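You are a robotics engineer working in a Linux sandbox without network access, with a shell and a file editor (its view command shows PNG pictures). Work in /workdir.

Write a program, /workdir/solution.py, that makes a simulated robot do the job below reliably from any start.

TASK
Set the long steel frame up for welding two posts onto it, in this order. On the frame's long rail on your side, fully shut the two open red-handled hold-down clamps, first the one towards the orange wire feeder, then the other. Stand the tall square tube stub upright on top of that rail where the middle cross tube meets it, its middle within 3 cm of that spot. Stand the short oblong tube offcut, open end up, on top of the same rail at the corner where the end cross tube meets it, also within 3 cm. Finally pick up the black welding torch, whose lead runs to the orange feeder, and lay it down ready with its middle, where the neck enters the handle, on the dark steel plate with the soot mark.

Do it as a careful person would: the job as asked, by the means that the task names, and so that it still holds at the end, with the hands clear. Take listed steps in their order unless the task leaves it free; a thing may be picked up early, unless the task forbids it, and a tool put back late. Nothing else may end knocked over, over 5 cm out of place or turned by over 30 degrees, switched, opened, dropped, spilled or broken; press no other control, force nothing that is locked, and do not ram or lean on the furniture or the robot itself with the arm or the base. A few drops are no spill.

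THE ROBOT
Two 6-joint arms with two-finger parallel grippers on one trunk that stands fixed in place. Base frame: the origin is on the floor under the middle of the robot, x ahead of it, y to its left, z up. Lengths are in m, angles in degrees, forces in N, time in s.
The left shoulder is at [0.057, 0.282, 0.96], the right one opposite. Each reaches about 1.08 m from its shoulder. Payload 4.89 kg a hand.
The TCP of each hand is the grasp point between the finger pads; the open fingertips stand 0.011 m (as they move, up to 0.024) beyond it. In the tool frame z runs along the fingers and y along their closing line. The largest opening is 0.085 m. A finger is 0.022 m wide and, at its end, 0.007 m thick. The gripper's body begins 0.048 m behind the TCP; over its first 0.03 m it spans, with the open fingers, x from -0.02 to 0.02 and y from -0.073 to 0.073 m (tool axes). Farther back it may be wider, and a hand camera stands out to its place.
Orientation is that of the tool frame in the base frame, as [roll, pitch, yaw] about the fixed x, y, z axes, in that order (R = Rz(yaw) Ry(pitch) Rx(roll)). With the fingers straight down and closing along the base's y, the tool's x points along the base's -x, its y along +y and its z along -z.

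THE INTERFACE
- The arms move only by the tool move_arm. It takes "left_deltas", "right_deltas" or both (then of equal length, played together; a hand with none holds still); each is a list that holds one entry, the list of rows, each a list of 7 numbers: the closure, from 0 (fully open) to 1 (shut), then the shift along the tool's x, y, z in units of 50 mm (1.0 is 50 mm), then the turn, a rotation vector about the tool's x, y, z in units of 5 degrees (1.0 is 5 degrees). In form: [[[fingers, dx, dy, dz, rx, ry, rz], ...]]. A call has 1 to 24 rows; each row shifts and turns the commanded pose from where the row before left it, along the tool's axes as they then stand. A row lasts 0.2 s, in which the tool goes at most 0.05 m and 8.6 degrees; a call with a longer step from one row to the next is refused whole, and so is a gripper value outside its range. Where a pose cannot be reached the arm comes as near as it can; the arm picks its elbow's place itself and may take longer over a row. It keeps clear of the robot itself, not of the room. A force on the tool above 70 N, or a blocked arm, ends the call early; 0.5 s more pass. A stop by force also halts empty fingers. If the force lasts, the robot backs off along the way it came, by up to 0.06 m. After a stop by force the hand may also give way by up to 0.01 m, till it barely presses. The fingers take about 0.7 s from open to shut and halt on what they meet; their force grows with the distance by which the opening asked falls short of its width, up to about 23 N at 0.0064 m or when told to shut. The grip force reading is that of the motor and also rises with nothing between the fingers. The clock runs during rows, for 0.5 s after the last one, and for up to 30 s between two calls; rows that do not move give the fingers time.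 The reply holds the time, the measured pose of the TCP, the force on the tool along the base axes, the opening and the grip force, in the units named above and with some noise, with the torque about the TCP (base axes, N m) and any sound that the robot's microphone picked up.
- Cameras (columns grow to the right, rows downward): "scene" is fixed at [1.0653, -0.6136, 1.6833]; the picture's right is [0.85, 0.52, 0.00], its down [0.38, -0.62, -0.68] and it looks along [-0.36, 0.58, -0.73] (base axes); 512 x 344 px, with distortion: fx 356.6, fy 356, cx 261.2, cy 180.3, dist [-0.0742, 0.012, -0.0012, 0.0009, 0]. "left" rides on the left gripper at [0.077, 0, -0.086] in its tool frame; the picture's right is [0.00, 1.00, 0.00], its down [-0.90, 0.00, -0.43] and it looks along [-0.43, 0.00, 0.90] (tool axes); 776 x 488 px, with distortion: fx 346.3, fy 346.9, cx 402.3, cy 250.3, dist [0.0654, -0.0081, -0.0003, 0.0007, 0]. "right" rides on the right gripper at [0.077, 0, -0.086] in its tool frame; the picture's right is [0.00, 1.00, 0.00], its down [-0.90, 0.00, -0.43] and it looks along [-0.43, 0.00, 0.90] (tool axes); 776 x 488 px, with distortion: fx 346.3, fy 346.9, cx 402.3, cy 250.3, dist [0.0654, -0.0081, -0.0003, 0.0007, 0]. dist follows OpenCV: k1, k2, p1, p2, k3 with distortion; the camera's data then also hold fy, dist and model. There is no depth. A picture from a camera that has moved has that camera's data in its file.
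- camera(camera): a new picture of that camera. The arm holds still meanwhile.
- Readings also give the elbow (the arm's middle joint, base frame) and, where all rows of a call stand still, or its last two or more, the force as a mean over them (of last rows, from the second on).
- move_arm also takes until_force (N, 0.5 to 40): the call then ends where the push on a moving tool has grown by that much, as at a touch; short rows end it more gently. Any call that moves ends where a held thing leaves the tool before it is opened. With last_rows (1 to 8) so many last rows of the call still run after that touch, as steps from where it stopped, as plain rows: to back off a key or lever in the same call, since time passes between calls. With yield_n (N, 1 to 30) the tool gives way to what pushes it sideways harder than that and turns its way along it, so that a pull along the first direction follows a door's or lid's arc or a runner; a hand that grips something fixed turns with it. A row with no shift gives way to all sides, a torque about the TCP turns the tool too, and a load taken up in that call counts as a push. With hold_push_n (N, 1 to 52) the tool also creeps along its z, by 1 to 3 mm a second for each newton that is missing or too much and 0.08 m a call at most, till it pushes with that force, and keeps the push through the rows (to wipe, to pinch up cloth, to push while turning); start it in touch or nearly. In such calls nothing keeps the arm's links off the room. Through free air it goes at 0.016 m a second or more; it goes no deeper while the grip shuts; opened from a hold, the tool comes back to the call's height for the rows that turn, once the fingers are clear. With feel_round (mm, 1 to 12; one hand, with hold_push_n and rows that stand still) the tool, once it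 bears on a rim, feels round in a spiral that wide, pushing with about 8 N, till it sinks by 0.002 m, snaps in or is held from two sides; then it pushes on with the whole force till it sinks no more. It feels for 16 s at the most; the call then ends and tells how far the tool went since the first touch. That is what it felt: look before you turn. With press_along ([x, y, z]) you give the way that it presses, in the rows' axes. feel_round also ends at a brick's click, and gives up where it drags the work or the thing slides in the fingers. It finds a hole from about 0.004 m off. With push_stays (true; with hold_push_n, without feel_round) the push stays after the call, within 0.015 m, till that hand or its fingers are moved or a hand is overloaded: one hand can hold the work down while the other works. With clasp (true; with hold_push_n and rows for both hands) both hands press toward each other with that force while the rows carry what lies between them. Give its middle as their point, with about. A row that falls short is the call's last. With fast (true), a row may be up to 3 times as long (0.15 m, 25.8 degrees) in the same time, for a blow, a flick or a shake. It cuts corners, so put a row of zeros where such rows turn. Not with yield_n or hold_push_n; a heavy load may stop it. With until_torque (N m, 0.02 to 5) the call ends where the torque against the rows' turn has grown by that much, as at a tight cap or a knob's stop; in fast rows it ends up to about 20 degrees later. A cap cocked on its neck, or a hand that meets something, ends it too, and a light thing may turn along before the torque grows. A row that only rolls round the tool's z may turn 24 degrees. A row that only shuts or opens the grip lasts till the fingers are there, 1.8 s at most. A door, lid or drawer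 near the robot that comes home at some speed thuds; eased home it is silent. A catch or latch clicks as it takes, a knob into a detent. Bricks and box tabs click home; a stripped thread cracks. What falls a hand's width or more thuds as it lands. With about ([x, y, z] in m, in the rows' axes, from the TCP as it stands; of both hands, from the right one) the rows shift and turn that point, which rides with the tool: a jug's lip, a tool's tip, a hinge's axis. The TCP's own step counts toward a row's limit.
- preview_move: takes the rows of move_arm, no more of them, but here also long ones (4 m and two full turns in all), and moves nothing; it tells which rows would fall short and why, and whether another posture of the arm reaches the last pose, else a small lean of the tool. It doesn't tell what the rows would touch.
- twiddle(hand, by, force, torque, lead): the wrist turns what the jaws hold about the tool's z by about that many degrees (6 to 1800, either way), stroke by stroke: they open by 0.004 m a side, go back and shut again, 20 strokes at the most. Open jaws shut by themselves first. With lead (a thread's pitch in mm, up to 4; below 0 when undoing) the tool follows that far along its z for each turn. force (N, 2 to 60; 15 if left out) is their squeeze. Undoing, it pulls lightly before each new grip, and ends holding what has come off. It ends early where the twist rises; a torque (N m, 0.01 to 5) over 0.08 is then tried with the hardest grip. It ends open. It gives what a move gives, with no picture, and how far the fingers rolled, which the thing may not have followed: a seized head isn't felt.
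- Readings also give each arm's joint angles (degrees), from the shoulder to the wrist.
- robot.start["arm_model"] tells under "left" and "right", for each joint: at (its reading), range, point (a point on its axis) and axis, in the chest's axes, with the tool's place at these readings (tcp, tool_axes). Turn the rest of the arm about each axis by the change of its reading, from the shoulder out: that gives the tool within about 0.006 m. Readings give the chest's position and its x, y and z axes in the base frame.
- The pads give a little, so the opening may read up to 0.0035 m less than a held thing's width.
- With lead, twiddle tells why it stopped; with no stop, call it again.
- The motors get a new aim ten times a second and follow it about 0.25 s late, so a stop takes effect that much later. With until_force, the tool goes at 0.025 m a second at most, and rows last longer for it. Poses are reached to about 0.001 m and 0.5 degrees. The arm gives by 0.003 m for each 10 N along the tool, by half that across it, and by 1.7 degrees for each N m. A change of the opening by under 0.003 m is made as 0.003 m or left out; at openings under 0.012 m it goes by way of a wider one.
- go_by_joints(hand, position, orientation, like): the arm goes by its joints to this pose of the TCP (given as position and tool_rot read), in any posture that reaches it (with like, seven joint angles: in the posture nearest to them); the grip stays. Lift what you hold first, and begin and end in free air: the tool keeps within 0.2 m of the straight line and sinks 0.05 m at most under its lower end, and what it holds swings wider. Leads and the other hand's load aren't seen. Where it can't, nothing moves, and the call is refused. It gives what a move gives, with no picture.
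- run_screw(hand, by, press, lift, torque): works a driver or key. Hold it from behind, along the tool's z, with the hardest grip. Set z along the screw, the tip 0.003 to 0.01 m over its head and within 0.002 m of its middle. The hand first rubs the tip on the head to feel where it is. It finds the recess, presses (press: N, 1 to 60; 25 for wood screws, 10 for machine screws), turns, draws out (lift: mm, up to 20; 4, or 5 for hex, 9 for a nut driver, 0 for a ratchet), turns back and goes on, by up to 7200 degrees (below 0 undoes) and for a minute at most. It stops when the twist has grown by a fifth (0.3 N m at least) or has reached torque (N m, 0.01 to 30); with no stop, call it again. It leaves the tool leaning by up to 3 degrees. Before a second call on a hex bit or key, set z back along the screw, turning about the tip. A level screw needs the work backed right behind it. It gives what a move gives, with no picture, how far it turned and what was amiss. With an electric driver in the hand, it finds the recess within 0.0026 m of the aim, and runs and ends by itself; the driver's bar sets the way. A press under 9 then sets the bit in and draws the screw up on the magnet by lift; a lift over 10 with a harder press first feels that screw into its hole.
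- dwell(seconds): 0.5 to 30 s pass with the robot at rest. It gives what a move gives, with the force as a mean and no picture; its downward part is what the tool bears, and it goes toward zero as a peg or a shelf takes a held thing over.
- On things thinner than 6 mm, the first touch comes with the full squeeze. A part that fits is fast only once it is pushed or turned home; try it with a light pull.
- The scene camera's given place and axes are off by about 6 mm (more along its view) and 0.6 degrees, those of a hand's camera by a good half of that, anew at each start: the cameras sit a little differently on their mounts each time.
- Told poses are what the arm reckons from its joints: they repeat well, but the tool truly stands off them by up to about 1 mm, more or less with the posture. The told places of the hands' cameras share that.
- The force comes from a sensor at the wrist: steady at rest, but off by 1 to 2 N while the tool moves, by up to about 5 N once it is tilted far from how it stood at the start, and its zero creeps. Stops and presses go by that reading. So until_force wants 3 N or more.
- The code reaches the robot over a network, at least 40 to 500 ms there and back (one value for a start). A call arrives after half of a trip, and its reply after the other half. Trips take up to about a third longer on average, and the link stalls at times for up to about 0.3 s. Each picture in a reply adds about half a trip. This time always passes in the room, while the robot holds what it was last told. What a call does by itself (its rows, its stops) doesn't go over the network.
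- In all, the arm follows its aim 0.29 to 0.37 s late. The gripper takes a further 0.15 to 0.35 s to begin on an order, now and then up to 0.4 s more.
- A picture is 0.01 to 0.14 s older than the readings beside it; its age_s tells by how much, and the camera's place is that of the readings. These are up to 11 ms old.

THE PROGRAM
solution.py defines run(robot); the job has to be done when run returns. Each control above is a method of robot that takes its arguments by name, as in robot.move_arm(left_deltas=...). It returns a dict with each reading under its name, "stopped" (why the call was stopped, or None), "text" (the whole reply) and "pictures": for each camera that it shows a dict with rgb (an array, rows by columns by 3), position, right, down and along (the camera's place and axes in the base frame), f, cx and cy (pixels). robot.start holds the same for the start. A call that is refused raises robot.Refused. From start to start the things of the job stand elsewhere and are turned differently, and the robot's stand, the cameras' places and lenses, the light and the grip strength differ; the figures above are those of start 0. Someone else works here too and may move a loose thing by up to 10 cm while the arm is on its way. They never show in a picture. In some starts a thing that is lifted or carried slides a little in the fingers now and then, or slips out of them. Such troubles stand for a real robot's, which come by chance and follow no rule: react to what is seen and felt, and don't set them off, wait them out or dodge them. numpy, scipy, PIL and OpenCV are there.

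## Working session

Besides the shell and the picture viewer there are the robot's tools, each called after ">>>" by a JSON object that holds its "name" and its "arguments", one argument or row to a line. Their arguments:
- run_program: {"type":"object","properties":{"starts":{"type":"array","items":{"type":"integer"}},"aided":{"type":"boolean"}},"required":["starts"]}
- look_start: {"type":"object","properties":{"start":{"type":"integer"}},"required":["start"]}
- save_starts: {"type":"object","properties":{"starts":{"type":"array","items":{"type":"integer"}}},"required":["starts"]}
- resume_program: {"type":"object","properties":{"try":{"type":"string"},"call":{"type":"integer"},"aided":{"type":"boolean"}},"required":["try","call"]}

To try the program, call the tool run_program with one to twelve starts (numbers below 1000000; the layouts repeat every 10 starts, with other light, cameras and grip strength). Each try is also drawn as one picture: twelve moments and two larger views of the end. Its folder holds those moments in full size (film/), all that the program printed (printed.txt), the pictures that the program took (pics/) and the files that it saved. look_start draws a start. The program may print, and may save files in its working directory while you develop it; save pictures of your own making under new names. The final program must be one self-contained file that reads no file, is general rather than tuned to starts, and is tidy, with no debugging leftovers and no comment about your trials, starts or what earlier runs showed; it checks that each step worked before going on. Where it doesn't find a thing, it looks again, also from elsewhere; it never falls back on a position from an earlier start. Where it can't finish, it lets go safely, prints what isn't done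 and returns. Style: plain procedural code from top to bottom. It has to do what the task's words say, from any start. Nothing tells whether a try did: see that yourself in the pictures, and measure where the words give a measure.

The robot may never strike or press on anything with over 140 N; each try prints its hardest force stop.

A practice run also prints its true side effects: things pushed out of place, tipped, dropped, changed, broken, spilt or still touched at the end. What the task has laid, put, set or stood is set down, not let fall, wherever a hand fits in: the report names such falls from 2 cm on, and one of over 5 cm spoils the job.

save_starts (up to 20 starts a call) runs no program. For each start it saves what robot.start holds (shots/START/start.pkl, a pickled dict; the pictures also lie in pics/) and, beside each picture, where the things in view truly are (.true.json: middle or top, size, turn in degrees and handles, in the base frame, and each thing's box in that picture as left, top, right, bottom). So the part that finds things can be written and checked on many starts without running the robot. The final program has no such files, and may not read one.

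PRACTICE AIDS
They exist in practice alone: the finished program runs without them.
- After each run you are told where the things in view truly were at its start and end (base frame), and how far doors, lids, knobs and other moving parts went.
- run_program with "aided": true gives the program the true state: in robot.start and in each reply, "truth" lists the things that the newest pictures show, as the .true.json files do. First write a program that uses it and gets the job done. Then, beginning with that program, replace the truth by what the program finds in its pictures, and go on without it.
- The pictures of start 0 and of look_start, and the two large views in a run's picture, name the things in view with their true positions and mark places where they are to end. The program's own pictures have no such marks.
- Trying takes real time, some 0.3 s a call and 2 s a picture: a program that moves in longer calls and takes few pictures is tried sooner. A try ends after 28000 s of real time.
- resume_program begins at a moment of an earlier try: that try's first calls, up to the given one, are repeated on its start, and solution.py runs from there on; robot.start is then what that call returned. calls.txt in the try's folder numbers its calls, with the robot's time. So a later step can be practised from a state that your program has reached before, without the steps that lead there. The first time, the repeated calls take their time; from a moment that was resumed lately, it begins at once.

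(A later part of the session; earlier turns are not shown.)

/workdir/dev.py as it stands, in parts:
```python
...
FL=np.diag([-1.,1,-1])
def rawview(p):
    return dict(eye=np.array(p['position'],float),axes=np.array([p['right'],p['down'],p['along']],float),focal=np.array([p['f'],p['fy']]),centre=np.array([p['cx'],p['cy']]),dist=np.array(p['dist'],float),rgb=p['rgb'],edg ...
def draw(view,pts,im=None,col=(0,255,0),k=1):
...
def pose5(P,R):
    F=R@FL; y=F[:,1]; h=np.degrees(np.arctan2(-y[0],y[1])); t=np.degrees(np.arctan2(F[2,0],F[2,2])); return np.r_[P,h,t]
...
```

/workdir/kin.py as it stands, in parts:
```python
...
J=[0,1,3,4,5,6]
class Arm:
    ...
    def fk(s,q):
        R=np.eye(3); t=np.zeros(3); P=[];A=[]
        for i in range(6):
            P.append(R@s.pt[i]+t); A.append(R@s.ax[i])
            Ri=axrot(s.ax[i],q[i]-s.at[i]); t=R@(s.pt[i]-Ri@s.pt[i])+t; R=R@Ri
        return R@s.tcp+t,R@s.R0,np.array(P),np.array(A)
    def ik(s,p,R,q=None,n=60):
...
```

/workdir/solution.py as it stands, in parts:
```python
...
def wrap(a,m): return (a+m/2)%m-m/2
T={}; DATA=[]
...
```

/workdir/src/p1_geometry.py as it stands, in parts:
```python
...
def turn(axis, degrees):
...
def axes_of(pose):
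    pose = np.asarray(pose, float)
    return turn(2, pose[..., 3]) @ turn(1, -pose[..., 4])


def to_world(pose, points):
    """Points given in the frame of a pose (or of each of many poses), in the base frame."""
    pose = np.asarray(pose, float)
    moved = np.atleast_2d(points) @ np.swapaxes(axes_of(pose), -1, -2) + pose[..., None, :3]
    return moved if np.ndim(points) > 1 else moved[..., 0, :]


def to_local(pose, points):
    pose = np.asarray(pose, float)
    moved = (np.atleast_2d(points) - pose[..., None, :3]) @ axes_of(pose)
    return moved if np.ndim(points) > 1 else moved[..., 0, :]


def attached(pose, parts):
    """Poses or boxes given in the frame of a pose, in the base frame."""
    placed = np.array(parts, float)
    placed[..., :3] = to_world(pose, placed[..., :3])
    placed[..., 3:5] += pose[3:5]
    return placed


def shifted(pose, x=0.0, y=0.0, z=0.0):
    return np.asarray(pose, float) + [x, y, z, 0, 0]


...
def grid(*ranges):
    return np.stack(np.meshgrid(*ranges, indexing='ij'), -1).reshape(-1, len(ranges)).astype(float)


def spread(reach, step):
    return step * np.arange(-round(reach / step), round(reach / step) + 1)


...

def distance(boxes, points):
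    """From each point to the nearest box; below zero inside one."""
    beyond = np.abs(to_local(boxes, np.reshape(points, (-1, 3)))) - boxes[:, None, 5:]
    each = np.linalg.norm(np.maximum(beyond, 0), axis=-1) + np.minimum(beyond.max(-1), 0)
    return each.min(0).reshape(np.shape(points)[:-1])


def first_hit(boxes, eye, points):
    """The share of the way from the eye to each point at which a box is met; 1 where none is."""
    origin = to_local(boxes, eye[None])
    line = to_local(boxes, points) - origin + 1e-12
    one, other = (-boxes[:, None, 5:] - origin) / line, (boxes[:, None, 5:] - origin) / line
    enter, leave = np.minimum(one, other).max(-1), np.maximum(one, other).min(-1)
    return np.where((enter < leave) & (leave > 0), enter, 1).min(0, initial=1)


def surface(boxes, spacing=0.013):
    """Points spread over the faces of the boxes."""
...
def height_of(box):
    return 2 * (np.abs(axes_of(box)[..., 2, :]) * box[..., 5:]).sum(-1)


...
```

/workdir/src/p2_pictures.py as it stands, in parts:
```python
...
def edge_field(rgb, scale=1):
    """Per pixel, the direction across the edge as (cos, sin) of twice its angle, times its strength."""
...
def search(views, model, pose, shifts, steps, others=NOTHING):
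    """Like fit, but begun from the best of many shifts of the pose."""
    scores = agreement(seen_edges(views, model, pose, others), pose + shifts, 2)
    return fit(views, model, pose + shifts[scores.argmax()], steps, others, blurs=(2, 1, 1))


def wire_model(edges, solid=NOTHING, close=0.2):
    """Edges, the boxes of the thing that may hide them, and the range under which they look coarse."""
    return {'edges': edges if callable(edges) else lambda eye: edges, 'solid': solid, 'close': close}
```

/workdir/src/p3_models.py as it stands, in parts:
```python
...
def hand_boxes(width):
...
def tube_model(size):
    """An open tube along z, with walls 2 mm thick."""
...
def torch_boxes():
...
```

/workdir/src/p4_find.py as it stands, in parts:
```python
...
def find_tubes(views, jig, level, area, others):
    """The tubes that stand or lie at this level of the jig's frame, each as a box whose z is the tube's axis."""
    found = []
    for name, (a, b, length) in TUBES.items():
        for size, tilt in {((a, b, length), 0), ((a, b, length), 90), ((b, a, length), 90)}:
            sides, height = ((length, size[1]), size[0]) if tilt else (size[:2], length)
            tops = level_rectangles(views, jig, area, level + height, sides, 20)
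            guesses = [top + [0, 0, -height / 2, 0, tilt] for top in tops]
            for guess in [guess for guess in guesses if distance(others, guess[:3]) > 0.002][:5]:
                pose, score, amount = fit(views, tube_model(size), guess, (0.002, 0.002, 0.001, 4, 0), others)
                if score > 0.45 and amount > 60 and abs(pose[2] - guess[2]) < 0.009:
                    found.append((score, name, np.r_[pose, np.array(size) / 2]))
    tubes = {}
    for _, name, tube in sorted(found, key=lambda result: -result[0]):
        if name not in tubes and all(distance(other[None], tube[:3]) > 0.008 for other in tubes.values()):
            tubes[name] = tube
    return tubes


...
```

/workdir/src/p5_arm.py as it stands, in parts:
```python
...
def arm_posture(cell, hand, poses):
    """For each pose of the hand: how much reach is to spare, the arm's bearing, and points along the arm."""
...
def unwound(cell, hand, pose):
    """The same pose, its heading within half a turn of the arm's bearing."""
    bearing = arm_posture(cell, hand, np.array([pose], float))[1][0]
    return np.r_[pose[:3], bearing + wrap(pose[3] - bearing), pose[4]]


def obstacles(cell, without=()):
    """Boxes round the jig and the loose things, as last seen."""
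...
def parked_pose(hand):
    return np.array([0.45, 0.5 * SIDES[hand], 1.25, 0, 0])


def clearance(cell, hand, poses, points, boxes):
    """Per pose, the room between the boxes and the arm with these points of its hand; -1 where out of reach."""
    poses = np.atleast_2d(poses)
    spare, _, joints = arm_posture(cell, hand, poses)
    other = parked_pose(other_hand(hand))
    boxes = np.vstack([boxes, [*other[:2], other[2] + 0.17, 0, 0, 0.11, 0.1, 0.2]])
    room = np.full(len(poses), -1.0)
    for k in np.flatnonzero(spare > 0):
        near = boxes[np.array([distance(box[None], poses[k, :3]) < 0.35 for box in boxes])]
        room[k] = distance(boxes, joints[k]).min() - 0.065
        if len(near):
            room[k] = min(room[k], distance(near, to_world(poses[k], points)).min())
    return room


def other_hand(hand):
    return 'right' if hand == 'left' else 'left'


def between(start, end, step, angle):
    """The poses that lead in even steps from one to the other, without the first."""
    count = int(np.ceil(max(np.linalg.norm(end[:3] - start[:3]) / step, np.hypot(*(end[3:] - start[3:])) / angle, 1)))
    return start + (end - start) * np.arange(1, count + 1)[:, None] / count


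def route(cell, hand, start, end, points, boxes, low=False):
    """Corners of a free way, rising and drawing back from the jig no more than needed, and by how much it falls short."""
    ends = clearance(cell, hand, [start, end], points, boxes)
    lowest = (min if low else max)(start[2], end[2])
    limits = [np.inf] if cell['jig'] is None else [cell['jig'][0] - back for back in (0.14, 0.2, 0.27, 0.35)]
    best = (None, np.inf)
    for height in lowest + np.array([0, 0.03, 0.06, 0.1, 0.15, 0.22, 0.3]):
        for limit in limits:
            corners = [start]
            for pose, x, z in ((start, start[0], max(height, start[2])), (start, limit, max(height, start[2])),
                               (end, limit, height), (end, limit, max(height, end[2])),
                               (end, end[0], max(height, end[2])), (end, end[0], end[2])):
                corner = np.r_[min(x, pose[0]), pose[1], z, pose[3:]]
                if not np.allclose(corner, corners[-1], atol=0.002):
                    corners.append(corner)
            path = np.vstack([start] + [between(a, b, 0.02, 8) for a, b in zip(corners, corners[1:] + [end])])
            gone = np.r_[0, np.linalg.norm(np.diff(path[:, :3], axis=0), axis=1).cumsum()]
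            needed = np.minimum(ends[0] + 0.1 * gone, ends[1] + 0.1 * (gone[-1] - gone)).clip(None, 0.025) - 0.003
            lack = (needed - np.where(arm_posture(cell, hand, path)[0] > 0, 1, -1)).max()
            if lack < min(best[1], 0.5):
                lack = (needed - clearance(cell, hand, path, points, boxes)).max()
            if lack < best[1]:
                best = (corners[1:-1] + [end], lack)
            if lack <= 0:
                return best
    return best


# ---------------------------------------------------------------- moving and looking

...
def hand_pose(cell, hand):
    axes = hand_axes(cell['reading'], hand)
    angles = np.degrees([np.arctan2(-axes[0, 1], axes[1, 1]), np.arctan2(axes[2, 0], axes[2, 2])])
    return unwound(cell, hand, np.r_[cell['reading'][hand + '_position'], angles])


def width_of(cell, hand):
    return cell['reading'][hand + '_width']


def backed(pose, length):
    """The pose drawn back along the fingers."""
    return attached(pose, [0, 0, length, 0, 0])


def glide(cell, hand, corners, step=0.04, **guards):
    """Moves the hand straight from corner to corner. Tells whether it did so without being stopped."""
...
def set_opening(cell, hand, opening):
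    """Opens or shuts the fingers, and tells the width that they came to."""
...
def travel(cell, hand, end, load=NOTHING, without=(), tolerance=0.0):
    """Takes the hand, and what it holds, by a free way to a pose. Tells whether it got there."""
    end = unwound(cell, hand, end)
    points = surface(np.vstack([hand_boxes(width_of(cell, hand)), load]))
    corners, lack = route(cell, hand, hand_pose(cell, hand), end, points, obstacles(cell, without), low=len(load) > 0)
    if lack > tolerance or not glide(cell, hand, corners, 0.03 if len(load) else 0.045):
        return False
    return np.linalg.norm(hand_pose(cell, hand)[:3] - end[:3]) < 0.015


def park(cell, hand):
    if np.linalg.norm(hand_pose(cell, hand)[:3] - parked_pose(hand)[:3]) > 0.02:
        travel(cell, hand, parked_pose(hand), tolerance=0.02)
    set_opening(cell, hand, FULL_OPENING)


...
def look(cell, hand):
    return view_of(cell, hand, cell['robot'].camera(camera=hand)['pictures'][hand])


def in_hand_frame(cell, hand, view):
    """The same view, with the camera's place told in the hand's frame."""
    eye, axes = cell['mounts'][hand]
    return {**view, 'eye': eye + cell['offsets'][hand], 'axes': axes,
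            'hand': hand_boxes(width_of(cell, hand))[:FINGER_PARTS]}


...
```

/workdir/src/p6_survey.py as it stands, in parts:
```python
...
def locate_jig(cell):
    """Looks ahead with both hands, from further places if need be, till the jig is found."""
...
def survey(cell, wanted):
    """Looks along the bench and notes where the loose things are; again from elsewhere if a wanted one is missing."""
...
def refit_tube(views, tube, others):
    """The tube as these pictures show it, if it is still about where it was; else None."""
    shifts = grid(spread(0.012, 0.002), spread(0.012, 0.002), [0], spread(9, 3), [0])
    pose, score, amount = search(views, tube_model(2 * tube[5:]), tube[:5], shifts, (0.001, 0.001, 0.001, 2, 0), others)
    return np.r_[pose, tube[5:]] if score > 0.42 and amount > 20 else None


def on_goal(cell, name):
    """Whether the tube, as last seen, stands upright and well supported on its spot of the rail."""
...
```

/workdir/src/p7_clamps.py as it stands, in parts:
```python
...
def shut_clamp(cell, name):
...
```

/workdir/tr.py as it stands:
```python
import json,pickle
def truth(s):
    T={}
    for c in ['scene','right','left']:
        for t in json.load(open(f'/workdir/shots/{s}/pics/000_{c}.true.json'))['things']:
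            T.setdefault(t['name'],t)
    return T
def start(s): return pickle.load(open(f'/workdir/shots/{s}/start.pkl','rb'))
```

```bash
cd /workdir; cat > src/p8_tubes.py <<'E'
# ---------------------------------------------------------------- tubes
# A held tube is a box in the hand's frame; the fingers close along its y.

def ways(tube):
    """The boxes that describe this same tube, one for each side from which it can be taken."""
    x, y, z, heading, tilt, a, b, c = tube
    if abs(tilt) < 45:
        return [np.array([x, y, z, heading + 90 * k, 0, *((a, b), (b, a))[k % 2], c]) for k in range(4)]
    return [np.array([x, y, z, heading + 180 * k, -90, a, b, c]) for k in range(2)]


def holding_pose(way, held):
    """Where the hand is when the tube that it holds is at this place."""
    angles = [way[3], way[4] - held[4]]
    return np.r_[way[:3] - axes_of([0, 0, 0, *angles]) @ held[:3], angles]


def foot_of(box):
    return box[..., 2] - height_of(box) / 2


def deepest_hold(way, tilt, raised, final_tilt):
    """The deepest hold that keeps the fingertips off the ground, both as the tube is and as it is to be."""
    for depth in np.arange(0.004, 0.023, 0.002):
        held = np.r_[0, 0, -depth, 0, way[4] - tilt, way[5:]]
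        held[:3] = to_world(held, (0, 0, -raised))
        fingers = hand_boxes(2 * way[6])[:FINGER_PARTS]
        attitudes = (way, np.r_[way[:4], final_tilt, way[5:]])
        if all(foot_of(attached(holding_pose(w, held), fingers)).min() > foot_of(w) + 0.0065 for w in attitudes):
            return held
    return None


def merit(cell, hand, name, way, held, opening):
    """How well the hand fits in to take or leave the tube in this way; None where it doesn't."""
    pose = holding_pose(way, held)
    line = np.array([backed(pose, length) for length in (0, 0.04, 0.09)] + [shifted(pose, z=0.02)])
    spare, bearing, _ = arm_posture(cell, hand, line)
    if spare.min() <= 0 or not -46 < pose[4] < 78:
        return None
    boxes, points = obstacles(cell, [name]), surface(hand_boxes(opening))
    ground = boxes[:, 2] + height_of(boxes) / 2 < foot_of(way) + 0.008
    room = clearance(cell, hand, line, points, boxes[~ground]).min()
    if room < 0.003 or distance(boxes[ground], to_world(pose, points)).min() < 0.002:
        return None
    return min(room, 0.02) + 0.2 * min(spare.min(), 0.04) - 0.00004 * abs(wrap(pose[3] - bearing[0]))


def best_place(cell, hand, name, held, targets):
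    """Of the targets, each a tube's box and what it costs, the way in which the held tube is best set down."""
    best = (-np.inf, None)
    for target, cost in targets:
        for way in ways(target):
            if np.allclose(way[5:], held[5:]):
                score = merit(cell, hand, name, way, held, 2 * held[6] + 0.025)
                if score is not None and score - cost > best[0]:
                    best = (score - cost, way)
    return best


def plan_move(cell, name, tube, targets):
    """The best hand, way, hold and finger opening with which to bring the tube to one of the targets."""
    final_tilt, picks = ways(targets[0][0])[0][4], []
    for way in ways(tube):
        liked = 36 if way[4] == 0 else (-20 if final_tilt == 0 else 0)
        for tilt, raised in grid(np.arange(-44, 61, 8), [0, 0.015] if tube[7] > 0.03 else [0]):
            held = deepest_hold(way, tilt, raised, final_tilt) if tilt + final_tilt - way[4] < 78 else None
            if held is None:
                continue
            for hand in SIDES:
                for slack in (0.04, 0.02):
                    opening = min(2 * way[6] + slack, FULL_OPENING)
                    score = merit(cell, hand, name, way, held, opening)
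                    if score is not None:
                        score += 0.3 * (opening - 2 * way[6]) - 0.0002 * abs(tilt - liked) - 0.3 * raised
                        picks.append((score, hand, way, held, opening))
    best = (-np.inf, None)
    for score, hand, way, held, opening in sorted(picks, key=lambda pick: -pick[0]):
        if score + 0.028 > best[0]:
            total = score + best_place(cell, hand, name, held, targets)[0]
            if total > best[0]:
                best = (total, (hand, way, held, opening, targets))
    return best[1]


def plan_tube(cell, name):
    """A move straight to the goal, or else to a free spot of the bench from which the goal can be reached."""
    jig, tube, size = cell['jig'], cell['things'][name], np.array(TUBES[name]) / 2
    goal = np.add(GOALS[name], (0, 0, size[2]))
    goals = [(attached(jig, (*goal, heading, 0, *size)), 0.012 * (heading % 90 != 0)) for heading in range(0, 180, 15)]
    plan = plan_move(cell, name, tube, goals)
    if plan is not None:
        return plan
    boxes = obstacles(cell, [name])[1:]
    spots = to_world(jig, grid([-0.2, -0.16], np.arange(-0.4, 0.41, 0.05), [BENCH + height_of(tube) / 2]))
    spots = sorted(spots[distance(boxes, spots) > 0.06], key=lambda spot: abs(spot[1]))
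    for spot in spots[:4]:
        for heading in (0, 45, 135, 90):
            halfway = np.r_[spot, heading, tube[4:]]
            if plan_move(cell, name, halfway, goals) is not None:
                plan = plan_move(cell, name, tube, [(halfway, 0)])
                if plan is not None:
                    return plan
    return None


def holds(cell, hand, width):
    return abs(width_of(cell, hand) - width) < 0.007


def seen_in_hand(cell, hand, held):
    """How the tube really sits in the fingers; as supposed where the picture doesn't show it."""
    view, model = in_hand_frame(cell, hand, look(cell, hand)), tube_model(2 * held[5:])
    found = []
    for reach, step, angle in ((0.006, 0.0015, 6), (0.033, 0.003, 36)):
        shifts = grid(spread(reach, step), [0], spread(reach, step), [0], spread(angle, angle / 6))
        found.append(search([view], model, held[:5] * [1, 0, 1, 0, 1], shifts, (0.001, 0.0005, 0.001, 0, 2)))
    pose, score, _ = found[1] if found[1][1] > found[0][1] + 0.05 else found[0]
    return np.r_[pose, held[5:]] if score > 0.35 else held


def has_slid(held, before):
    return np.linalg.norm(held[:3] - before[:3]) > 0.009 or abs(held[4] - before[4]) > 9


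def pick_tube(cell, name, hand, way, held, opening):
    """Comes up to the tube, looking on the way, grips and lifts it. Returns where it was, or None."""
    park(cell, other_hand(hand))
    set_opening(cell, hand, opening)
    if not travel(cell, hand, backed(holding_pose(way, held), 0.09)):
        return None
    others = obstacles(cell, [name])[1:]
    for here, ahead in ((0.09, 0.045), (0.045, 0), (0, 0)):
        way = refit_tube([look(cell, hand)], way, others)
        if way is None:
            break
        pose = unwound(cell, hand, holding_pose(way, held))
        if here and not glide(cell, hand, [backed(pose, here), backed(pose, ahead)], 0.006, until_force=10):
            break
    else:
        set_opening(cell, hand, 0)
        if holds(cell, hand, 2 * way[6]):
            pose, points = hand_pose(cell, hand), surface(np.vstack([hand_boxes(2 * way[6]), held]))
            lifts = [shifted(backed(pose, back), z=up) for back, up in ((0, 0.045), (0.04, 0.02), (0.08, 0.005))]
            room = clearance(cell, hand, lifts, points, others).clip(None, 0.015)
            glide(cell, hand, [lifts[room.argmax()]], 0.015)
            return way
    let_go(cell, hand, opening)
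    return None


def let_go(cell, hand, opening):
    set_opening(cell, hand, opening)
    glide(cell, hand, [backed(hand_pose(cell, hand), 0.08)], 0.02)


def set_tube_down(cell, name, hand, held, targets):
    """Carries the tube to a target and lowers it till it bears. Tells whether it stands there, still held."""
    for _ in range(4):
        way = best_place(cell, hand, name, held, targets)[1]
        if way is None or not holds(cell, hand, 2 * held[6]):
            return False
        arrived = travel(cell, hand, shifted(holding_pose(way, held), z=0.035), held[None], [name])
        before, held[:] = held.copy(), seen_in_hand(cell, hand, held)
        if not arrived or has_slid(held, before):
            continue
        pose = unwound(cell, hand, holding_pose(way, held))
        touched = not glide(cell, hand, [shifted(pose, z=0.025), shifted(pose, z=-0.012)], 0.003, until_force=4)
        if touched and holds(cell, hand, 2 * held[6]):
            held[:] = seen_in_hand(cell, hand, held)
            tube = attached(hand_pose(cell, hand), held)
            if np.linalg.norm(tube[:3] - way[:3]) < 0.012 and abs(tube[4] - way[4]) < 9:
                cell['things'][name] = np.r_[tube[:2], way[2:]]
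                return True
        glide(cell, hand, [shifted(hand_pose(cell, hand), z=0.03)], 0.015)
    return False


def move_tube(cell, name, plan, fussy):
    """Carries a plan out. A fussy move sets a tube back that has slid at the lift, to take it afresh."""
    hand, way, planned, opening, targets = plan
    source = pick_tube(cell, name, hand, way, planned, opening)
    cell['things'].pop(name)
    cell['set_down'].discard(name)
    if source is None:
        return
    held = seen_in_hand(cell, hand, planned).copy()
    stands = not (fussy and has_slid(held, planned)) and set_tube_down(cell, name, hand, held, targets)
    stands = stands or set_tube_down(cell, name, hand, held, [(source, 0)])
    if not stands and holds(cell, hand, 2 * held[6]):
        lower_anywhere(cell, name, hand, held, source)
    let_go(cell, hand, min(2 * held[6] + 0.025, FULL_OPENING))
    if stands:
        tube = refit_tube([look(cell, hand)], cell['things'].pop(name), obstacles(cell)[1:])
        cell['set_down'].add(name)
        if tube is not None:
            cell['things'][name] = tube


def lower_anywhere(cell, name, hand, held, source):
    """Brings a tube that can't be set down properly back over the bench, and down till something bears it."""
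    travel(cell, hand, shifted(holding_pose(source, held), z=0.05), held[None], [name], tolerance=0.01)
    glide(cell, hand, [shifted(hand_pose(cell, hand), z=-0.3)], 0.004, until_force=5)


def stand_tube(cell, name):
    for attempt in range(10):
        if name not in cell['things'] and not survey(cell, [name]):
            return False
        if name in cell['set_down'] and on_goal(cell, name):
            return True
        plan = plan_tube(cell, name)
        if plan is None:
            return False
        move_tube(cell, name, plan, attempt < 4)
    return name in cell['set_down'] and on_goal(cell, name)


E
cat > src/p9_torch.py <<'E'
# ---------------------------------------------------------------- torch

def depth_on_plate(plate, torch):
    """How far inside the plate's edge the torch's middle and the front of its head lie."""
    return (plate[5:7] - np.abs(to_local(plate, to_world(torch, [(0, 0, 0), (-0.045, 0, 0)]))[:, :2])).min()


def plan_torch(cell):
    """The hand, its tilt and the torch's pose on the plate that leave most room, with the least turn."""
    torch, plate = cell['things']['torch'], cell['things']['plate']
    boxes, body, options = obstacles(cell, ['torch', 'plate'])[1:], surface(torch_boxes()), []
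    for turned, x, y in grid(spread(40, 8), spread(0.02, 0.005), spread(0.02, 0.005)):
        heading = cell['jig'][3] - 88 + turned
        rest = turn(2, heading) @ np.add(TORCH_REST, (x, y, 0))
        target = np.r_[plate[:2] - rest[:2], cell['jig'][2] + BENCH + PLATE[2], heading, 0]
        depth = depth_on_plate(plate, target)
        overhang = BENCH_EDGE - to_local(cell['jig'], to_world(target, (-0.17, 0, 0)))[0]
        if depth > 0.008 and overhang < -0.015:
            room = distance(boxes, to_world(target, body[::4])).min()
            if room > 0.006:
                score = min(room, 0.022) + 0.5 * min(depth, 0.015) - 0.0003 * abs(turned) - 0.25 * np.hypot(x, y)
                options.append((score, target))
    points = surface(hand_boxes(FULL_OPENING))
    for _, target in sorted(options, key=lambda option: -option[0]):
        for hand, tilt in ((hand, tilt) for hand in SIDES for tilt in (10, 20)):
            grips = [attached(pose, (*TORCH_GRIP, 0, tilt)) for pose in (torch, target)]
            if clearance(cell, hand, grips + [shifted(grip, z=0.1) for grip in grips], points, boxes).min() > 0.005:
                return hand, tilt, target
    return None


def pick_torch(cell, hand, tilt):
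    """Comes down on the torch's head, clear of the trigger, looking on the way, and grips it."""
    torch, model = cell['things']['torch'], wire_model(torch_edges)
    park(cell, other_hand(hand))
    set_opening(cell, hand, FULL_OPENING)
    if not travel(cell, hand, shifted(attached(torch, (*TORCH_GRIP, 0, tilt)), z=0.12)):
        return False
    shifts = grid(spread(0.012, 0.003), spread(0.012, 0.003), [0], spread(6, 2), [0])
    for here, ahead in ((0.12, 0.055), (0.055, 0), (0, 0)):
        torch, score, _ = search([look(cell, hand)], model, torch, shifts, (0.001, 0.001, 0, 1, 0))
        if score < 0.35:
            return False
        grip = unwound(cell, hand, attached(torch, (*TORCH_GRIP, 0, tilt)))
        if here and not glide(cell, hand, [shifted(grip, z=here), shifted(grip, z=ahead)], 0.006, until_force=10):
            return False
    set_opening(cell, hand, 0)
    return holds(cell, hand, 0.057)


def move_torch(cell, hand, tilt, target):
    """Carries the torch low over the bench and lowers it till it bears. Tells whether it was set down."""
    set_down = False
    if pick_torch(cell, hand, tilt):
        load = torch_boxes()
        load[:, :3] = to_local((*TORCH_GRIP, 0, tilt), load[:, :3])
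        load[:, 4] -= tilt
        if glide(cell, hand, [shifted(hand_pose(cell, hand), z=0.04)], 0.01):
            travel(cell, hand, shifted(attached(target, (*TORCH_GRIP, 0, tilt)), z=0.036), load, ['torch', 'plate'], 0.004)
        if width_of(cell, hand) > 0.015:
            floor = cell['jig'][2] + BENCH + TORCH_GRIP[2] - 0.008
            pose = hand_pose(cell, hand)
            glide(cell, hand, [shifted(pose, z=floor - pose[2])], 0.003, until_force=7)
            set_down = width_of(cell, hand) > 0.015
    set_opening(cell, hand, FULL_OPENING)
    glide(cell, hand, [shifted(hand_pose(cell, hand), z=0.12)], 0.025)
    cell['things'].pop('torch')
    return set_down


def lay_torch(cell):
    set_down = False
    for _ in range(7):
        if not survey(cell, ['torch', 'plate']):
            return False
        if set_down and depth_on_plate(cell['things']['plate'], cell['things']['torch']) > 0.005:
            return True
        plan = plan_torch(cell)
        if plan is None:
            return False
        set_down = move_torch(cell, *plan)
    return False


# ---------------------------------------------------------------- the job

def do_job(cell):
    """Takes the steps in their order, and returns what is left undone."""
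    steps = ['shut the near clamp', 'shut the far clamp', 'stand the stub', 'stand the offcut', 'lay the torch']
    if not locate_jig(cell):
        return steps
    for done, name in enumerate(PIVOTS):
        if not shut_clamp(cell, name):
            return steps[done:]
    survey(cell, [*TUBES, 'torch', 'plate'])
    for done, name in enumerate(TUBES, 2):
        if not stand_tube(cell, name):
            return steps[done:]
    if not lay_torch(cell):
        return steps[4:]
    return [step for step, name in zip(steps[2:], TUBES) if not stand_tube(cell, name)]


def run(robot):
    cell = read_start(robot)
    undone = do_job(cell)
    for hand in SIDES:
        park(cell, hand)
    print('Not done: ' + '; '.join(undone) if undone else 'All steps are done.')
E
cat > src/z_trace.py <<'E'


# ======== development tracing
import time as _time, pickle as _pickle
np.set_printoptions(precision=3, suppress=True, linewidth=250)
_LOG, _DEPTH, _CALLS = [], [0], []
def _fmt(v):
    if isinstance(v, dict):
        if 'robot' in v or 'rgb' in v or 'solid' in v: return ''
        return '{' + ' '.join(f'{k}:{_fmt(x)}' for k, x in v.items()) + '}'
    if isinstance(v, np.ndarray): return ('[' + ' '.join('%.3f' % x if abs(x) < 1.5 else '%.0f' % x for x in v) + ']') if v.ndim == 1 and len(v) < 10 else ''
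    if isinstance(v, (list, tuple)): return '' if len(v) > 6 else '(' + ' '.join(s for s in map(_fmt, v) if s) + ')'
    if isinstance(v, (float, np.floating)): return '%.3f' % v
    return str(v)
def _trace(name, args=True):
    f = globals()[name]
    def g(*a, **k):
        i = len(_LOG); _LOG.append(''); _DEPTH[0] += 1; t = _time.process_time()
        head = ' ' * _DEPTH[0] + name + (' ' + _fmt(a)[1:-1] if args else '') + (_fmt(k) if k else '')
        _LOG[i] = head
        try: r = f(*a, **k)
        finally: _DEPTH[0] -= 1
        t = _time.process_time() - t
        _LOG[i] = head + ' -> ' + _fmt(r) + (' %.0fs' % t if t > 2 else '')
        if name == 'survey': _LOG[i] += _fmt(a[0]['things'])
        if name == 'true_up_camera': _LOG[i] += _fmt(a[0]['offsets'])
        return r
    globals()[name] = g
for _n in 'shut_clamp grip_seen_at swing_handle press_handle survey stand_tube seen_in_hand pick_tube set_tube_down lower_anywhere lay_torch pick_torch move_torch travel park plan_torch plan_tube'.split(): _trace(_n)
for _n in 'find_jig search route move_tube true_up_camera depth_on_plate'.split()[:-1]: _trace(_n, False)
class _Robot:
    def __init__(s, r): s.r = r; s.start = r.start; s.Refused = r.Refused; s.n = 0
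    def camera(s, camera):
        r = s.r.camera(camera=camera); s.n += 1
        tr = ' '.join('%s%s/%s/%s' % (t['name'].split()[-1], t['centre'], t['yaw'], t['tilt']) for t in r.get('truth', []) if t['name'].split()[-1] in ('stub', 'offcut', 'torch') and 'silver' not in t['name'])
        _LOG.append(' ' * _DEPTH[0] + f' #{s.n} PIC {camera} {tr}'); _CALLS.append((s.n, camera, _CELL[0]['reading'], {k: v.copy() for k, v in _CELL[0]['offsets'].items()}, _CELL[0]['jig'], dict(_CELL[0]['things']), r.get('truth'))); return r
    def move_arm(s, **k):
        r = s.r.move_arm(**k); s.n += 1; h = 'left' if 'left_deltas' in k else 'right'
        heard = [l for l in r['text'].split('\n') if l.startswith('heard')]
        _LOG.append(' ' * _DEPTH[0] + f" #{s.n} mv {h[0]} t{r['time']:.0f} {_fmt(np.array(r[h + '_position']))} z{r[h + '_position'][2]:.4f} F{r[h + '_wrist_force']} w{r[h + '_width']:.4f} {'uf%s' % k['until_force'] if 'until_force' in k else ''} {'STOP ' + r['stopped'][-75:] if r['stopped'] else ''} {heard or ''}")
        return r
_CELL, _read_start, _run = [None], read_start, run
def read_start(robot):
    _CELL[0] = _read_start(robot); return _CELL[0]
def run(robot):
    try: _run(_Robot(robot))
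    finally:
        open('log.txt', 'w').write('\n'.join(_LOG))
        _pickle.dump([(c[0], c[1], {k: v for k, v in c[2].items() if k not in ('pictures', 'truth')}) + c[3:] for c in _CALLS] + [{k: _CELL[0][k] for k in ('mounts', 'bases')}], open('calls.pkl', 'wb'))
E
cat > build.sh <<'E'
cd /workdir; if [ "$1" = final ]; then cat src/p*.py > solution.py; else cat src/p*.py src/z_trace.py > solution.py; fi; python -c "import ast;ast.parse(open('solution.py').read())"; wc -l solution.py
E
python - <<'E'
p=open('/workdir/src/p4_find.py').read()
p=p.replace("""                    found.append((score, name, np.r_[pose, np.array(size) / 2]))""","""                    pose[2] = np.clip(pose[2], guess[2], guess[2] + PLATE[2])
                    found.append((score, name, np.r_[pose, np.array(size) / 2]))""")
open('/workdir/src/p4_find.py','w').write(p)
p=open('/workdir/src/p6_survey.py').read()
p=p.replace("shifts, (0.001, 0.001, 0.001, 2, 0), others)","shifts, (0.001, 0.001, 0, 2, 0), others)")
open('/workdir/src/p6_survey.py','w').write(p)
p=open('/workdir/dev.py').read()
p=p.replace("edges=edge_field(p['rgb']),blurred={},","edges={},")
open('/workdir/dev.py','w').write(p)
E
cat > t_plan.py <<'E'
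from dev import *
from tr import truth,start
from kin import Arm
import time
class R: pass
def mkcell(s):
    r=R(); r.start=start(s); cell=read_start(r); T=truth(s)
    cell['jig']=np.r_[np.array(T['part-welded steel frame']['centre'])+[-0.105,0.206,0.03],0,0]
    for n,k in(('stub','square tube stub'),('offcut','tube offcut'),('plate','wide test plate')):
        t=T[k]; cell['things'][n]=np.r_[t['centre'],t['yaw'],0,np.array(t['size'])/2]
    cell['things']['torch']=attached(cell['jig'],(-0.223,0.365,-0.18,-87.4,0))
    return cell
if __name__=='__main__':
    cell=mkcell(0); print(cell['mounts'],cell['bases'])
    rng=np.random.default_rng(0); bad=0;n=0
    for h in SIDES:
        A=Arm(start(0),h)
        for _ in range(150):
            q=A.at+rng.uniform(-1,1,6)*[40,40,50,50,50,170]; p,Rm,P,_a=A.fk(q)
            F=Rm@FL
            pose=pose5(p,Rm); q2,ok=A.ik(p,axes_of(pose)@FL,q)
            if not ok or not -46<pose[4]<78: continue
            P=A.fk(q2)[2]; sp,b,J=arm_posture(cell,h,pose[None]); n+=1
            e=max(np.linalg.norm(J[0,3]-P[3]),np.linalg.norm(J[0,-1]-P[2]))
            if e>0.01 or (sp[0]<0 and abs(q2[5])<160 and q2[2]>20): print(h,q2,sp,e)
    print(n)
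    for s in range(10):
        cell=mkcell(s); o=[]
        for name in TUBES:
            t=time.time(); pl=plan_tube(cell,name)
            if pl is None: print(s,name,None); continue
            hand,way,held,op,tg=pl; sc,w2=best_place(cell,hand,name,held,tg)
            a,b=unwound(cell,hand,holding_pose(way,held)),unwound(cell,hand,holding_pose(w2,held)); t1=time.time()-t; t=time.time()
            pts=surface(np.vstack([hand_boxes(2*held[6]),held]))
            c,lack=route(cell,hand,shifted(a,z=0.045),shifted(b,z=0.035),pts,obstacles(cell,[name]),True)
            c2,lack2=route(cell,hand,parked_pose(hand),backed(a,0.09),surface(hand_boxes(op)),obstacles(cell))
            print(s,name,hand,a.round(2),'w%.2f op%.3f'%(2*held[6],op),held[:3].round(3),b[3:].round(),'lack %.3f %.3f'%(lack,lack2),[tuple(np.round(x[[0,2]],2).tolist()) for x in c],'%.0fs %.0fs'%(t1,time.time()-t))
            cell['things'][name]=w2
        t=time.time(); h,tl,tg=plan_torch(cell); print('   torch',h,tl,tg,'plate',cell['things']['plate'][:4],'depth %.3f'%depth_on_plate(cell['things']['plate'],tg),'%.0fs'%(time.time()-t))
E
sh build.sh; python t_plan.py
```

```text
1242 solution.py
{'left': (array([-0.0764,  0.0003,  0.0866]), array([[-0.0011,  1.    , -0.0009],
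       [ 0.9033,  0.0015,  0.429 ],
       [ 0.4291, -0.0004, -0.9033]])), 'right': (array([-0.0761,  0.0005,  0.0868]), array([[ 0.0007,  1.    , -0.0009],
       [ 0.9034, -0.0002,  0.4288],
       [ 0.4288, -0.0012, -0.9034]]))} {'left': array([0.06  , 0.4198, 0.9598]), 'right': array([ 0.0596, -0.4202,  0.9598])}
left [-26.4488  35.4097 154.6129 190.0594  88.308  -88.7521] [-1.] 0.00695622324323727
left [ -8.8013 -29.4525 150.5135 123.7382  68.2429 -82.8095] [-1.] 0.007098223115303807
left [  13.4721  -22.6886  152.169   133.7994  114.2372 -100.4102] [-1.] 0.007010583010390244
right [ -52.4647  -35.7738   47.7738   41.055   116.4327 -141.2859] [0.0084] 0.233049774190567
right [  7.4851 -72.2294 127.7261  33.6826  64.3153  47.2901] [0.4615] 0.09348587598576315
right [ 14.696  -27.299   28.6285  60.5877 125.8441  19.2096] [-0.1324] 0.2547310693928457
200
0 stub right [ 0.65 -0.44  0.8  -5.   36.  ] w0.03 op0.070 [ 0.     0.    -0.004] [ 0. 36.] lack -0.005 -0.021 [(0.75, 0.85), (0.75, 1.02), (0.89, 1.02)] 3s 0s
0 offcut left [  0.65  -0.13   0.79 -45.    36.  ] w0.03 op0.070 [ 0.     0.    -0.018] [ 0. 36.] lack -0.013 -0.042 [(0.65, 0.9), (0.69, 0.9), (0.69, 1.01), (0.88, 1.01)] 3s 2s
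   torch left 10 [  0.7027  -0.0105   0.764  -88.       0.    ] plate [   0.716    0.01     0.762 -115.   ] depth 0.021 1s
1 stub right [  0.62  -0.6    0.8  -72.    36.  ] w0.03 op0.070 [ 0.     0.    -0.004] [ 0. 36.] lack -0.003 -0.021 [(0.69, 0.85), (0.69, 1.02), (0.89, 1.02)] 4s 0s
1 offcut left [  0.74  -0.13   0.79 -15.    36.  ] w0.06 op0.085 [ 0.     0.    -0.012] [ 0. 36.] lack -0.013 -0.047 [(0.74, 0.89), (0.69, 0.89), (0.69, 0.89), (0.69, 1.0), (0.89, 1.0)] 3s 2s
   torch left 10 [  0.7267  -0.0015   0.764  -88.       0.    ] plate [  0.74    0.019   0.762 -60.   ] depth 0.023 1s
2 stub right [  0.84  -0.65   0.8  -41.    44.  ] w0.03 op0.070 [ 0.     0.    -0.004] [-0. 44.] lack -0.013 -0.023 [(0.72, 0.85), (0.72, 0.85), (0.72, 1.02), (0.99, 1.02)] 3s 1s
2 offcut left [  0.81  -0.24   0.79 -19.    44.  ] w0.03 op0.070 [ 0.     0.    -0.018] [ 0. 44.] lack -0.013 -0.041 [(0.64, 0.83), (0.64, 0.83), (0.64, 1.01), (0.98, 1.01)] 2s 1s
   torch left 10 [  0.7627  -0.0375   0.764  -88.       0.    ] plate [  0.776  -0.017   0.762 161.   ] depth 0.021 0s
3 stub right [  0.75  -0.17   0.8  -71.    36.  ] w0.03 op0.070 [ 0.     0.    -0.004] [ 0. 36.] lack -0.010 1.022 [(0.8, 0.85), (0.8, 1.02), (0.94, 1.02)] 5s 0s
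3 offcut left [ 0.72 -0.24  0.79 -3.   36.  ] w0.03 op0.070 [ 0.     0.    -0.018] [-0. 36.] lack -0.013 1.022 [(0.59, 0.84), (0.59, 0.84), (0.59, 1.01), (0.93, 1.01)] 3s 2s
   torch left 10 [  0.7367  -0.0585   0.764  -88.       0.    ] plate [  0.75   -0.038   0.762 -66.   ] depth 0.025 1s
4 stub right [ 0.79 -0.47  0.8  28.   36.  ] w0.03 op0.070 [ 0.     0.    -0.004] [-0. 36.] lack -0.012 -0.021 [(0.67, 0.85), (0.67, 0.85), (0.67, 1.02), (0.94, 1.02)] 4s 1s
4 offcut left [ 0.75 -0.16  0.79 32.   36.  ] w0.03 op0.070 [ 0.     0.    -0.018] [ 0. 36.] lack -0.013 1.022 [(0.59, 0.84), (0.59, 0.84), (0.59, 1.01), (0.93, 1.01)] 3s 1s
   torch left 10 [  0.7707  -0.0185   0.764  -88.       0.    ] plate [  0.784   0.002   0.762 177.   ] depth 0.021 0s
5 stub right [ 0.83 -0.29  0.8  19.   52.  ] w0.03 op0.070 [ 0.     0.    -0.004] [ 0. 52.] lack -0.013 -0.026 [(0.64, 0.85), (0.64, 0.85), (0.64, 1.02), (0.99, 1.02)] 4s 1s
5 offcut left [  0.75  -0.16   0.79 -41.    36.  ] w0.03 op0.070 [ 0.     0.    -0.018] [-0. 36.] lack -0.013 -0.042 [(0.64, 0.84), (0.64, 0.84), (0.64, 1.01), (0.98, 1.01)] 2s 1s
   torch left 10 [  0.8017   0.0105   0.764  -88.       0.    ] plate [   0.815    0.031    0.762 -177.   ] depth 0.020 0s
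6 stub right [  0.61  -0.45   0.8  -32.    36.  ] w0.03 op0.070 [ 0.     0.    -0.004] [-0. 36.] lack -0.013 -0.021 [(0.62, 0.85), (0.62, 1.02), (0.89, 1.02)] 4s 1s
6 offcut left [ 0.73 -0.15  0.79 -9.   36.  ] w0.03 op0.070 [ 0.     0.    -0.018] [-0. 36.] lack -0.013 -0.042 [(0.73, 0.9), (0.69, 0.9), (0.69, 0.9), (0.69, 1.01), (0.88, 1.01)] 3s 2s
   torch left 10 [  0.7317  -0.0525   0.764  -88.       0.    ] plate [   0.745   -0.032    0.762 -115.   ] depth 0.021 1s
7 stub right [ 0.69 -0.48  0.8  -8.   36.  ] w0.03 op0.070 [ 0.     0.    -0.004] [ 0. 36.] lack -0.013 -0.021 [(0.69, 0.88), (0.69, 0.88), (0.69, 1.02), (0.89, 1.02)] 3s 1s
7 offcut left [  0.65  -0.18   0.79 -64.    36.  ] w0.03 op0.070 [ 0.     0.    -0.018] [ 0. 36.] lack -0.013 -0.042 [(0.65, 0.9), (0.69, 0.9), (0.69, 1.01), (0.88, 1.01)] 3s 2s
   torch left 10 [  0.737   -0.1739   0.764  -96.       0.    ] plate [  0.758  -0.156   0.762 -99.   ] depth 0.025 1s
8 stub right [ 0.82 -0.36  0.8   7.   52.  ] w0.03 op0.070 [ 0.     0.    -0.004] [ 0. 52.] lack -0.013 -0.026 [(0.72, 0.85), (0.72, 0.85), (0.72, 1.02), (0.99, 1.02)] 3s 1s
8 offcut left [  0.83  -0.14   0.79 -63.    36.  ] w0.06 op0.085 [ 0.     0.    -0.012] [ 0. 36.] lack -0.013 1.022 [(0.64, 0.83), (0.64, 0.83), (0.64, 1.0), (0.99, 1.0)] 2s 1s
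   torch left 10 [  0.8119   0.0515   0.764  -88.       0.    ] plate [0.825 0.077 0.762 0.   ] depth 0.020 0s
9 stub right [ 0.78 -0.34  0.8  27.   36.  ] w0.03 op0.070 [ 0.     0.    -0.004] [ 0. 36.] lack -0.009 -0.021 [(0.67, 0.85), (0.67, 0.85), (0.67, 1.02), (0.94, 1.02)] 4s 1s
9 offcut left [  0.81  -0.12   0.79 -48.    36.  ] w0.06 op0.085 [ 0.     0.    -0.012] [ 0. 36.] lack -0.013 -0.047 [(0.59, 0.83), (0.59, 0.83), (0.59, 1.0), (0.94, 1.0)] 2s 1s
   torch left 10 [  0.6757  -0.0225   0.764  -88.       0.    ] plate [  0.689  -0.002   0.762 -85.   ] depth 0.030 0s
```

```bash
cd /workdir; python - <<'E'
p=open('src/p5_arm.py').read()
a=p.index('def route('); b=p.index('# ---------------------------------------------------------------- moving')
p=p[:a]+'''def corners_by(start, end, height, lane):
    """A way that rises to a height, follows a lane (x0, x1) along the bench, and comes to its end from above."""
    corners = [start]
    for pose, in_lane, z in ((start, False, max(height, start[2])), (start, True, max(height, start[2])),
                             (end, True, height), (end, True, max(height, end[2])), (end, False, max(height, end[2]))):
        corner = np.r_[np.clip(pose[0], *lane) if in_lane else pose[0], pose[1], z, pose[3:]]
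        if not any(np.allclose(corner, other, atol=0.004) for other in (corners[-1], end)):
            corners.append(corner)
    return corners + [end]


def route(cell, hand, start, end, points, boxes, loaded):
    """The corners of a free way, and by how much it lacks room. Loads are kept low and well over the bench."""
    ends = clearance(cell, hand, [start, end], points, boxes)
    heights, lanes = min(start[2], end[2]) + np.r_[np.arange(0, 0.1, 0.015), np.arange(0.12, 0.4, 0.04)], [(0, 2)]
    if not loaded:
        heights = sorted(heights, key=lambda height: abs(height - min(max(start[2], end[2]), heights[0] + 0.2)))
    if cell['jig'] is not None:
        lanes += [((cell['jig'][0] - back) * loaded, cell['jig'][0] - back) for back in (0.16, 0.19, 0.22)]
    best = ([], np.inf)
    for height, lane in ((height, lane) for height in heights for lane in lanes):
        corners = corners_by(start, end, height, lane)
        path = np.vstack([start] + [between(a, b, 0.02, 8) for a, b in zip(corners, corners[1:])])
        if arm_posture(cell, hand, path[1:])[0].min() <= 0:
            continue
        gone = np.r_[0, np.linalg.norm(np.diff(path[:, :3], axis=0), axis=1).cumsum()]
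        needed = np.minimum(ends[0] + 0.1 * gone, max(ends[1], 0.003) + 0.1 * (gone[-1] - gone)).clip(None, 0.025)
        lack = (needed - 0.003 - clearance(cell, hand, path, points, boxes)).max()
        if lack < best[1]:
            best = (corners[1:], lack)
        if lack <= 0:
            break
    return best


'''+p[b:]
p=p.replace("obstacles(cell, without), low=len(load) > 0)","obstacles(cell, without), len(load) > 0)")
p=p.replace("""        near = boxes[np.array([distance(box[None], poses[k, :3]) < 0.35 for box in boxes])]
""","""        near = boxes[distances(boxes, poses[k:k + 1, :3])[:, 0] < np.linalg.norm(points, axis=1).max() + 0.03]
""")
open('src/p5_arm.py','w').write(p)
p=open('src/p1_geometry.py').read()
a=p.index('def distance('); b=p.index('def first_hit(')
p=p[:a]+'''def distances(boxes, points):
    """From each box to each point; below zero inside it."""
    beyond = np.abs(to_local(boxes, points)) - boxes[:, None, 5:]
    return np.linalg.norm(np.maximum(beyond, 0), axis=-1) + np.minimum(beyond.max(-1), 0)


def distance(boxes, points):
    """From each point to the nearest box."""
    return distances(boxes, np.reshape(points, (-1, 3))).min(0, initial=1).reshape(np.shape(points)[:-1])


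'''+p[b:]
open('src/p1_geometry.py','w').write(p)
p=open('src/p5_arm.py').read()
p=p.replace("""        room[k] = distance(boxes, joints[k]).min() - 0.065
        if len(near):
            room[k] = min(room[k], distance(near, to_world(poses[k], points)).min())
""","""        room[k] = min(distance(boxes, joints[k]).min() - 0.065, distance(near, to_world(poses[k], points)).min())
""")
open('src/p5_arm.py','w').write(p)
p=open('t_plan.py').read()
p=p.replace("obstacles(cell))\n","obstacles(cell),False)\n").replace("for _ in range(150)","for _ in range(0)")
open('t_plan.py','w').write(p)
E
python t_plan.py | grep -v torch | cut -c1-200 | tail -20; sh build.sh
```

```text
0 stub right [ 0.65 -0.44  0.8  -5.   36.  ] w0.03 op0.070 [ 0.     0.    -0.004] [ 0. 36.] lack -0.004 -0.021 [(0.65, 0.86), (0.7, 0.86), (0.7, 0.86), (0.7, 1.02), (0.89, 1.02)] 2s 0s
0 offcut left [  0.65  -0.13   0.79 -45.    36.  ] w0.03 op0.070 [ 0.     0.    -0.018] [ 0. 36.] lack -0.006 -0.042 [(0.65, 0.88), (0.7, 0.88), (0.7, 0.88), (0.7, 1.01), (0.88, 1.01)] 2s 2s
1 stub right [  0.62  -0.6    0.8  -72.    36.  ] w0.03 op0.070 [ 0.     0.    -0.004] [ 0. 36.] lack -0.006 -0.021 [(0.67, 0.85), (0.67, 0.85), (0.67, 1.02), (0.89, 1.02)] 2s 0s
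1 offcut left [  0.74  -0.13   0.79 -15.    36.  ] w0.06 op0.085 [ 0.     0.    -0.012] [ 0. 36.] lack -0.006 -0.047 [(0.74, 0.88), (0.7, 0.88), (0.7, 0.88), (0.7, 1.0), (0.89, 1.0)] 2s 2s
2 stub right [  0.84  -0.65   0.8  -41.    44.  ] w0.03 op0.070 [ 0.     0.    -0.004] [-0. 44.] lack -0.004 -0.023 [(0.84, 0.86), (0.8, 0.86), (0.8, 0.86), (0.8, 1.02), (0.99, 1.02)] 2s 0s
2 offcut left [  0.81  -0.24   0.79 -19.    44.  ] w0.03 op0.070 [ 0.     0.    -0.018] [ 0. 44.] lack -0.006 -0.041 [(0.81, 0.88), (0.8, 0.88), (0.8, 0.88), (0.8, 1.01), (0.98, 1.01)] 1s 2s
3 stub right [  0.75  -0.17   0.8  -71.    36.  ] w0.03 op0.070 [ 0.     0.    -0.004] [ 0. 36.] lack -0.010 -0.021 [(0.78, 0.85), (0.78, 0.85), (0.78, 1.02), (0.94, 1.02)] 3s 0s
3 offcut left [ 0.72 -0.24  0.79 -3.   36.  ] w0.03 op0.070 [ 0.     0.    -0.018] [-0. 36.] lack -0.006 -0.042 [(0.72, 0.88), (0.75, 0.88), (0.75, 0.88), (0.75, 1.01), (0.93, 1.01)] 1s 2s
4 stub right [ 0.79 -0.47  0.8  28.   36.  ] w0.03 op0.070 [ 0.     0.    -0.004] [-0. 36.] lack -0.004 -0.021 [(0.79, 0.86), (0.75, 0.86), (0.75, 0.86), (0.75, 1.02), (0.94, 1.02)] 2s 0s
4 offcut left [ 0.75 -0.16  0.79 32.   36.  ] w0.03 op0.070 [ 0.     0.    -0.018] [ 0. 36.] lack -0.006 -0.042 [(0.75, 0.88), (0.75, 0.88), (0.75, 0.88), (0.75, 1.01), (0.93, 1.01)] 2s 2s
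5 stub right [ 0.83 -0.29  0.8  19.   52.  ] w0.03 op0.070 [ 0.     0.    -0.004] [ 0. 52.] lack -0.009 -0.026 [(0.83, 0.86), (0.83, 0.86), (0.83, 0.86), (0.83, 1.02), (0.99, 1.02)] 2s 0s
5 offcut left [  0.75  -0.16   0.79 -41.    36.  ] w0.03 op0.070 [ 0.     0.    -0.018] [-0. 36.] lack -0.006 -0.042 [(0.75, 0.88), (0.8, 0.88), (0.8, 0.88), (0.8, 1.01), (0.98, 1.01)] 1s 2s
6 stub right [  0.61  -0.45   0.8  -32.    36.  ] w0.03 op0.070 [ 0.     0.    -0.004] [-0. 36.] lack -0.004 -0.021 [(0.61, 0.86), (0.7, 0.86), (0.7, 0.86), (0.7, 1.02), (0.89, 1.02)] 1s 0s
6 offcut left [ 0.73 -0.15  0.79 -9.   36.  ] w0.03 op0.070 [ 0.     0.    -0.018] [-0. 36.] lack -0.006 -0.042 [(0.73, 0.88), (0.7, 0.88), (0.7, 0.88), (0.7, 1.01), (0.88, 1.01)] 2s 2s
7 stub right [ 0.69 -0.48  0.8  -8.   36.  ] w0.03 op0.070 [ 0.     0.    -0.004] [ 0. 36.] lack -0.005 -0.021 [(0.69, 0.86), (0.7, 0.86), (0.7, 0.86), (0.7, 1.02), (0.89, 1.02)] 2s 0s
7 offcut left [  0.65  -0.18   0.79 -64.    36.  ] w0.03 op0.070 [ 0.     0.    -0.018] [ 0. 36.] lack -0.005 -0.042 [(0.65, 0.88), (0.7, 0.88), (0.7, 0.88), (0.7, 1.01), (0.88, 1.01)] 1s 2s
8 stub right [ 0.82 -0.36  0.8   7.   52.  ] w0.03 op0.070 [ 0.     0.    -0.004] [ 0. 52.] lack -0.004 -0.026 [(0.82, 0.86), (0.83, 0.86), (0.83, 0.86), (0.83, 1.02), (0.99, 1.02)] 2s 0s
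8 offcut left [  0.83  -0.14   0.79 -63.    36.  ] w0.06 op0.085 [ 0.     0.    -0.012] [ 0. 36.] lack -0.003 -0.047 [(0.83, 0.88), (0.8, 0.88), (0.8, 0.88), (0.8, 1.0), (0.99, 1.0)] 1s 2s
9 stub right [ 0.78 -0.34  0.8  27.   36.  ] w0.03 op0.070 [ 0.     0.    -0.004] [ 0. 36.] lack -0.009 -0.021 [(0.72, 0.85), (0.72, 0.85), (0.72, 1.02), (0.94, 1.02)] 2s 0s
9 offcut left [  0.81  -0.12   0.79 -48.    36.  ] w0.06 op0.085 [ 0.     0.    -0.012] [ 0. 36.] lack -0.006 -0.047 [(0.81, 0.88), (0.75, 0.88), (0.75, 0.88), (0.75, 1.0), (0.94, 1.0)] 1s 2s
1251 solution.py
```

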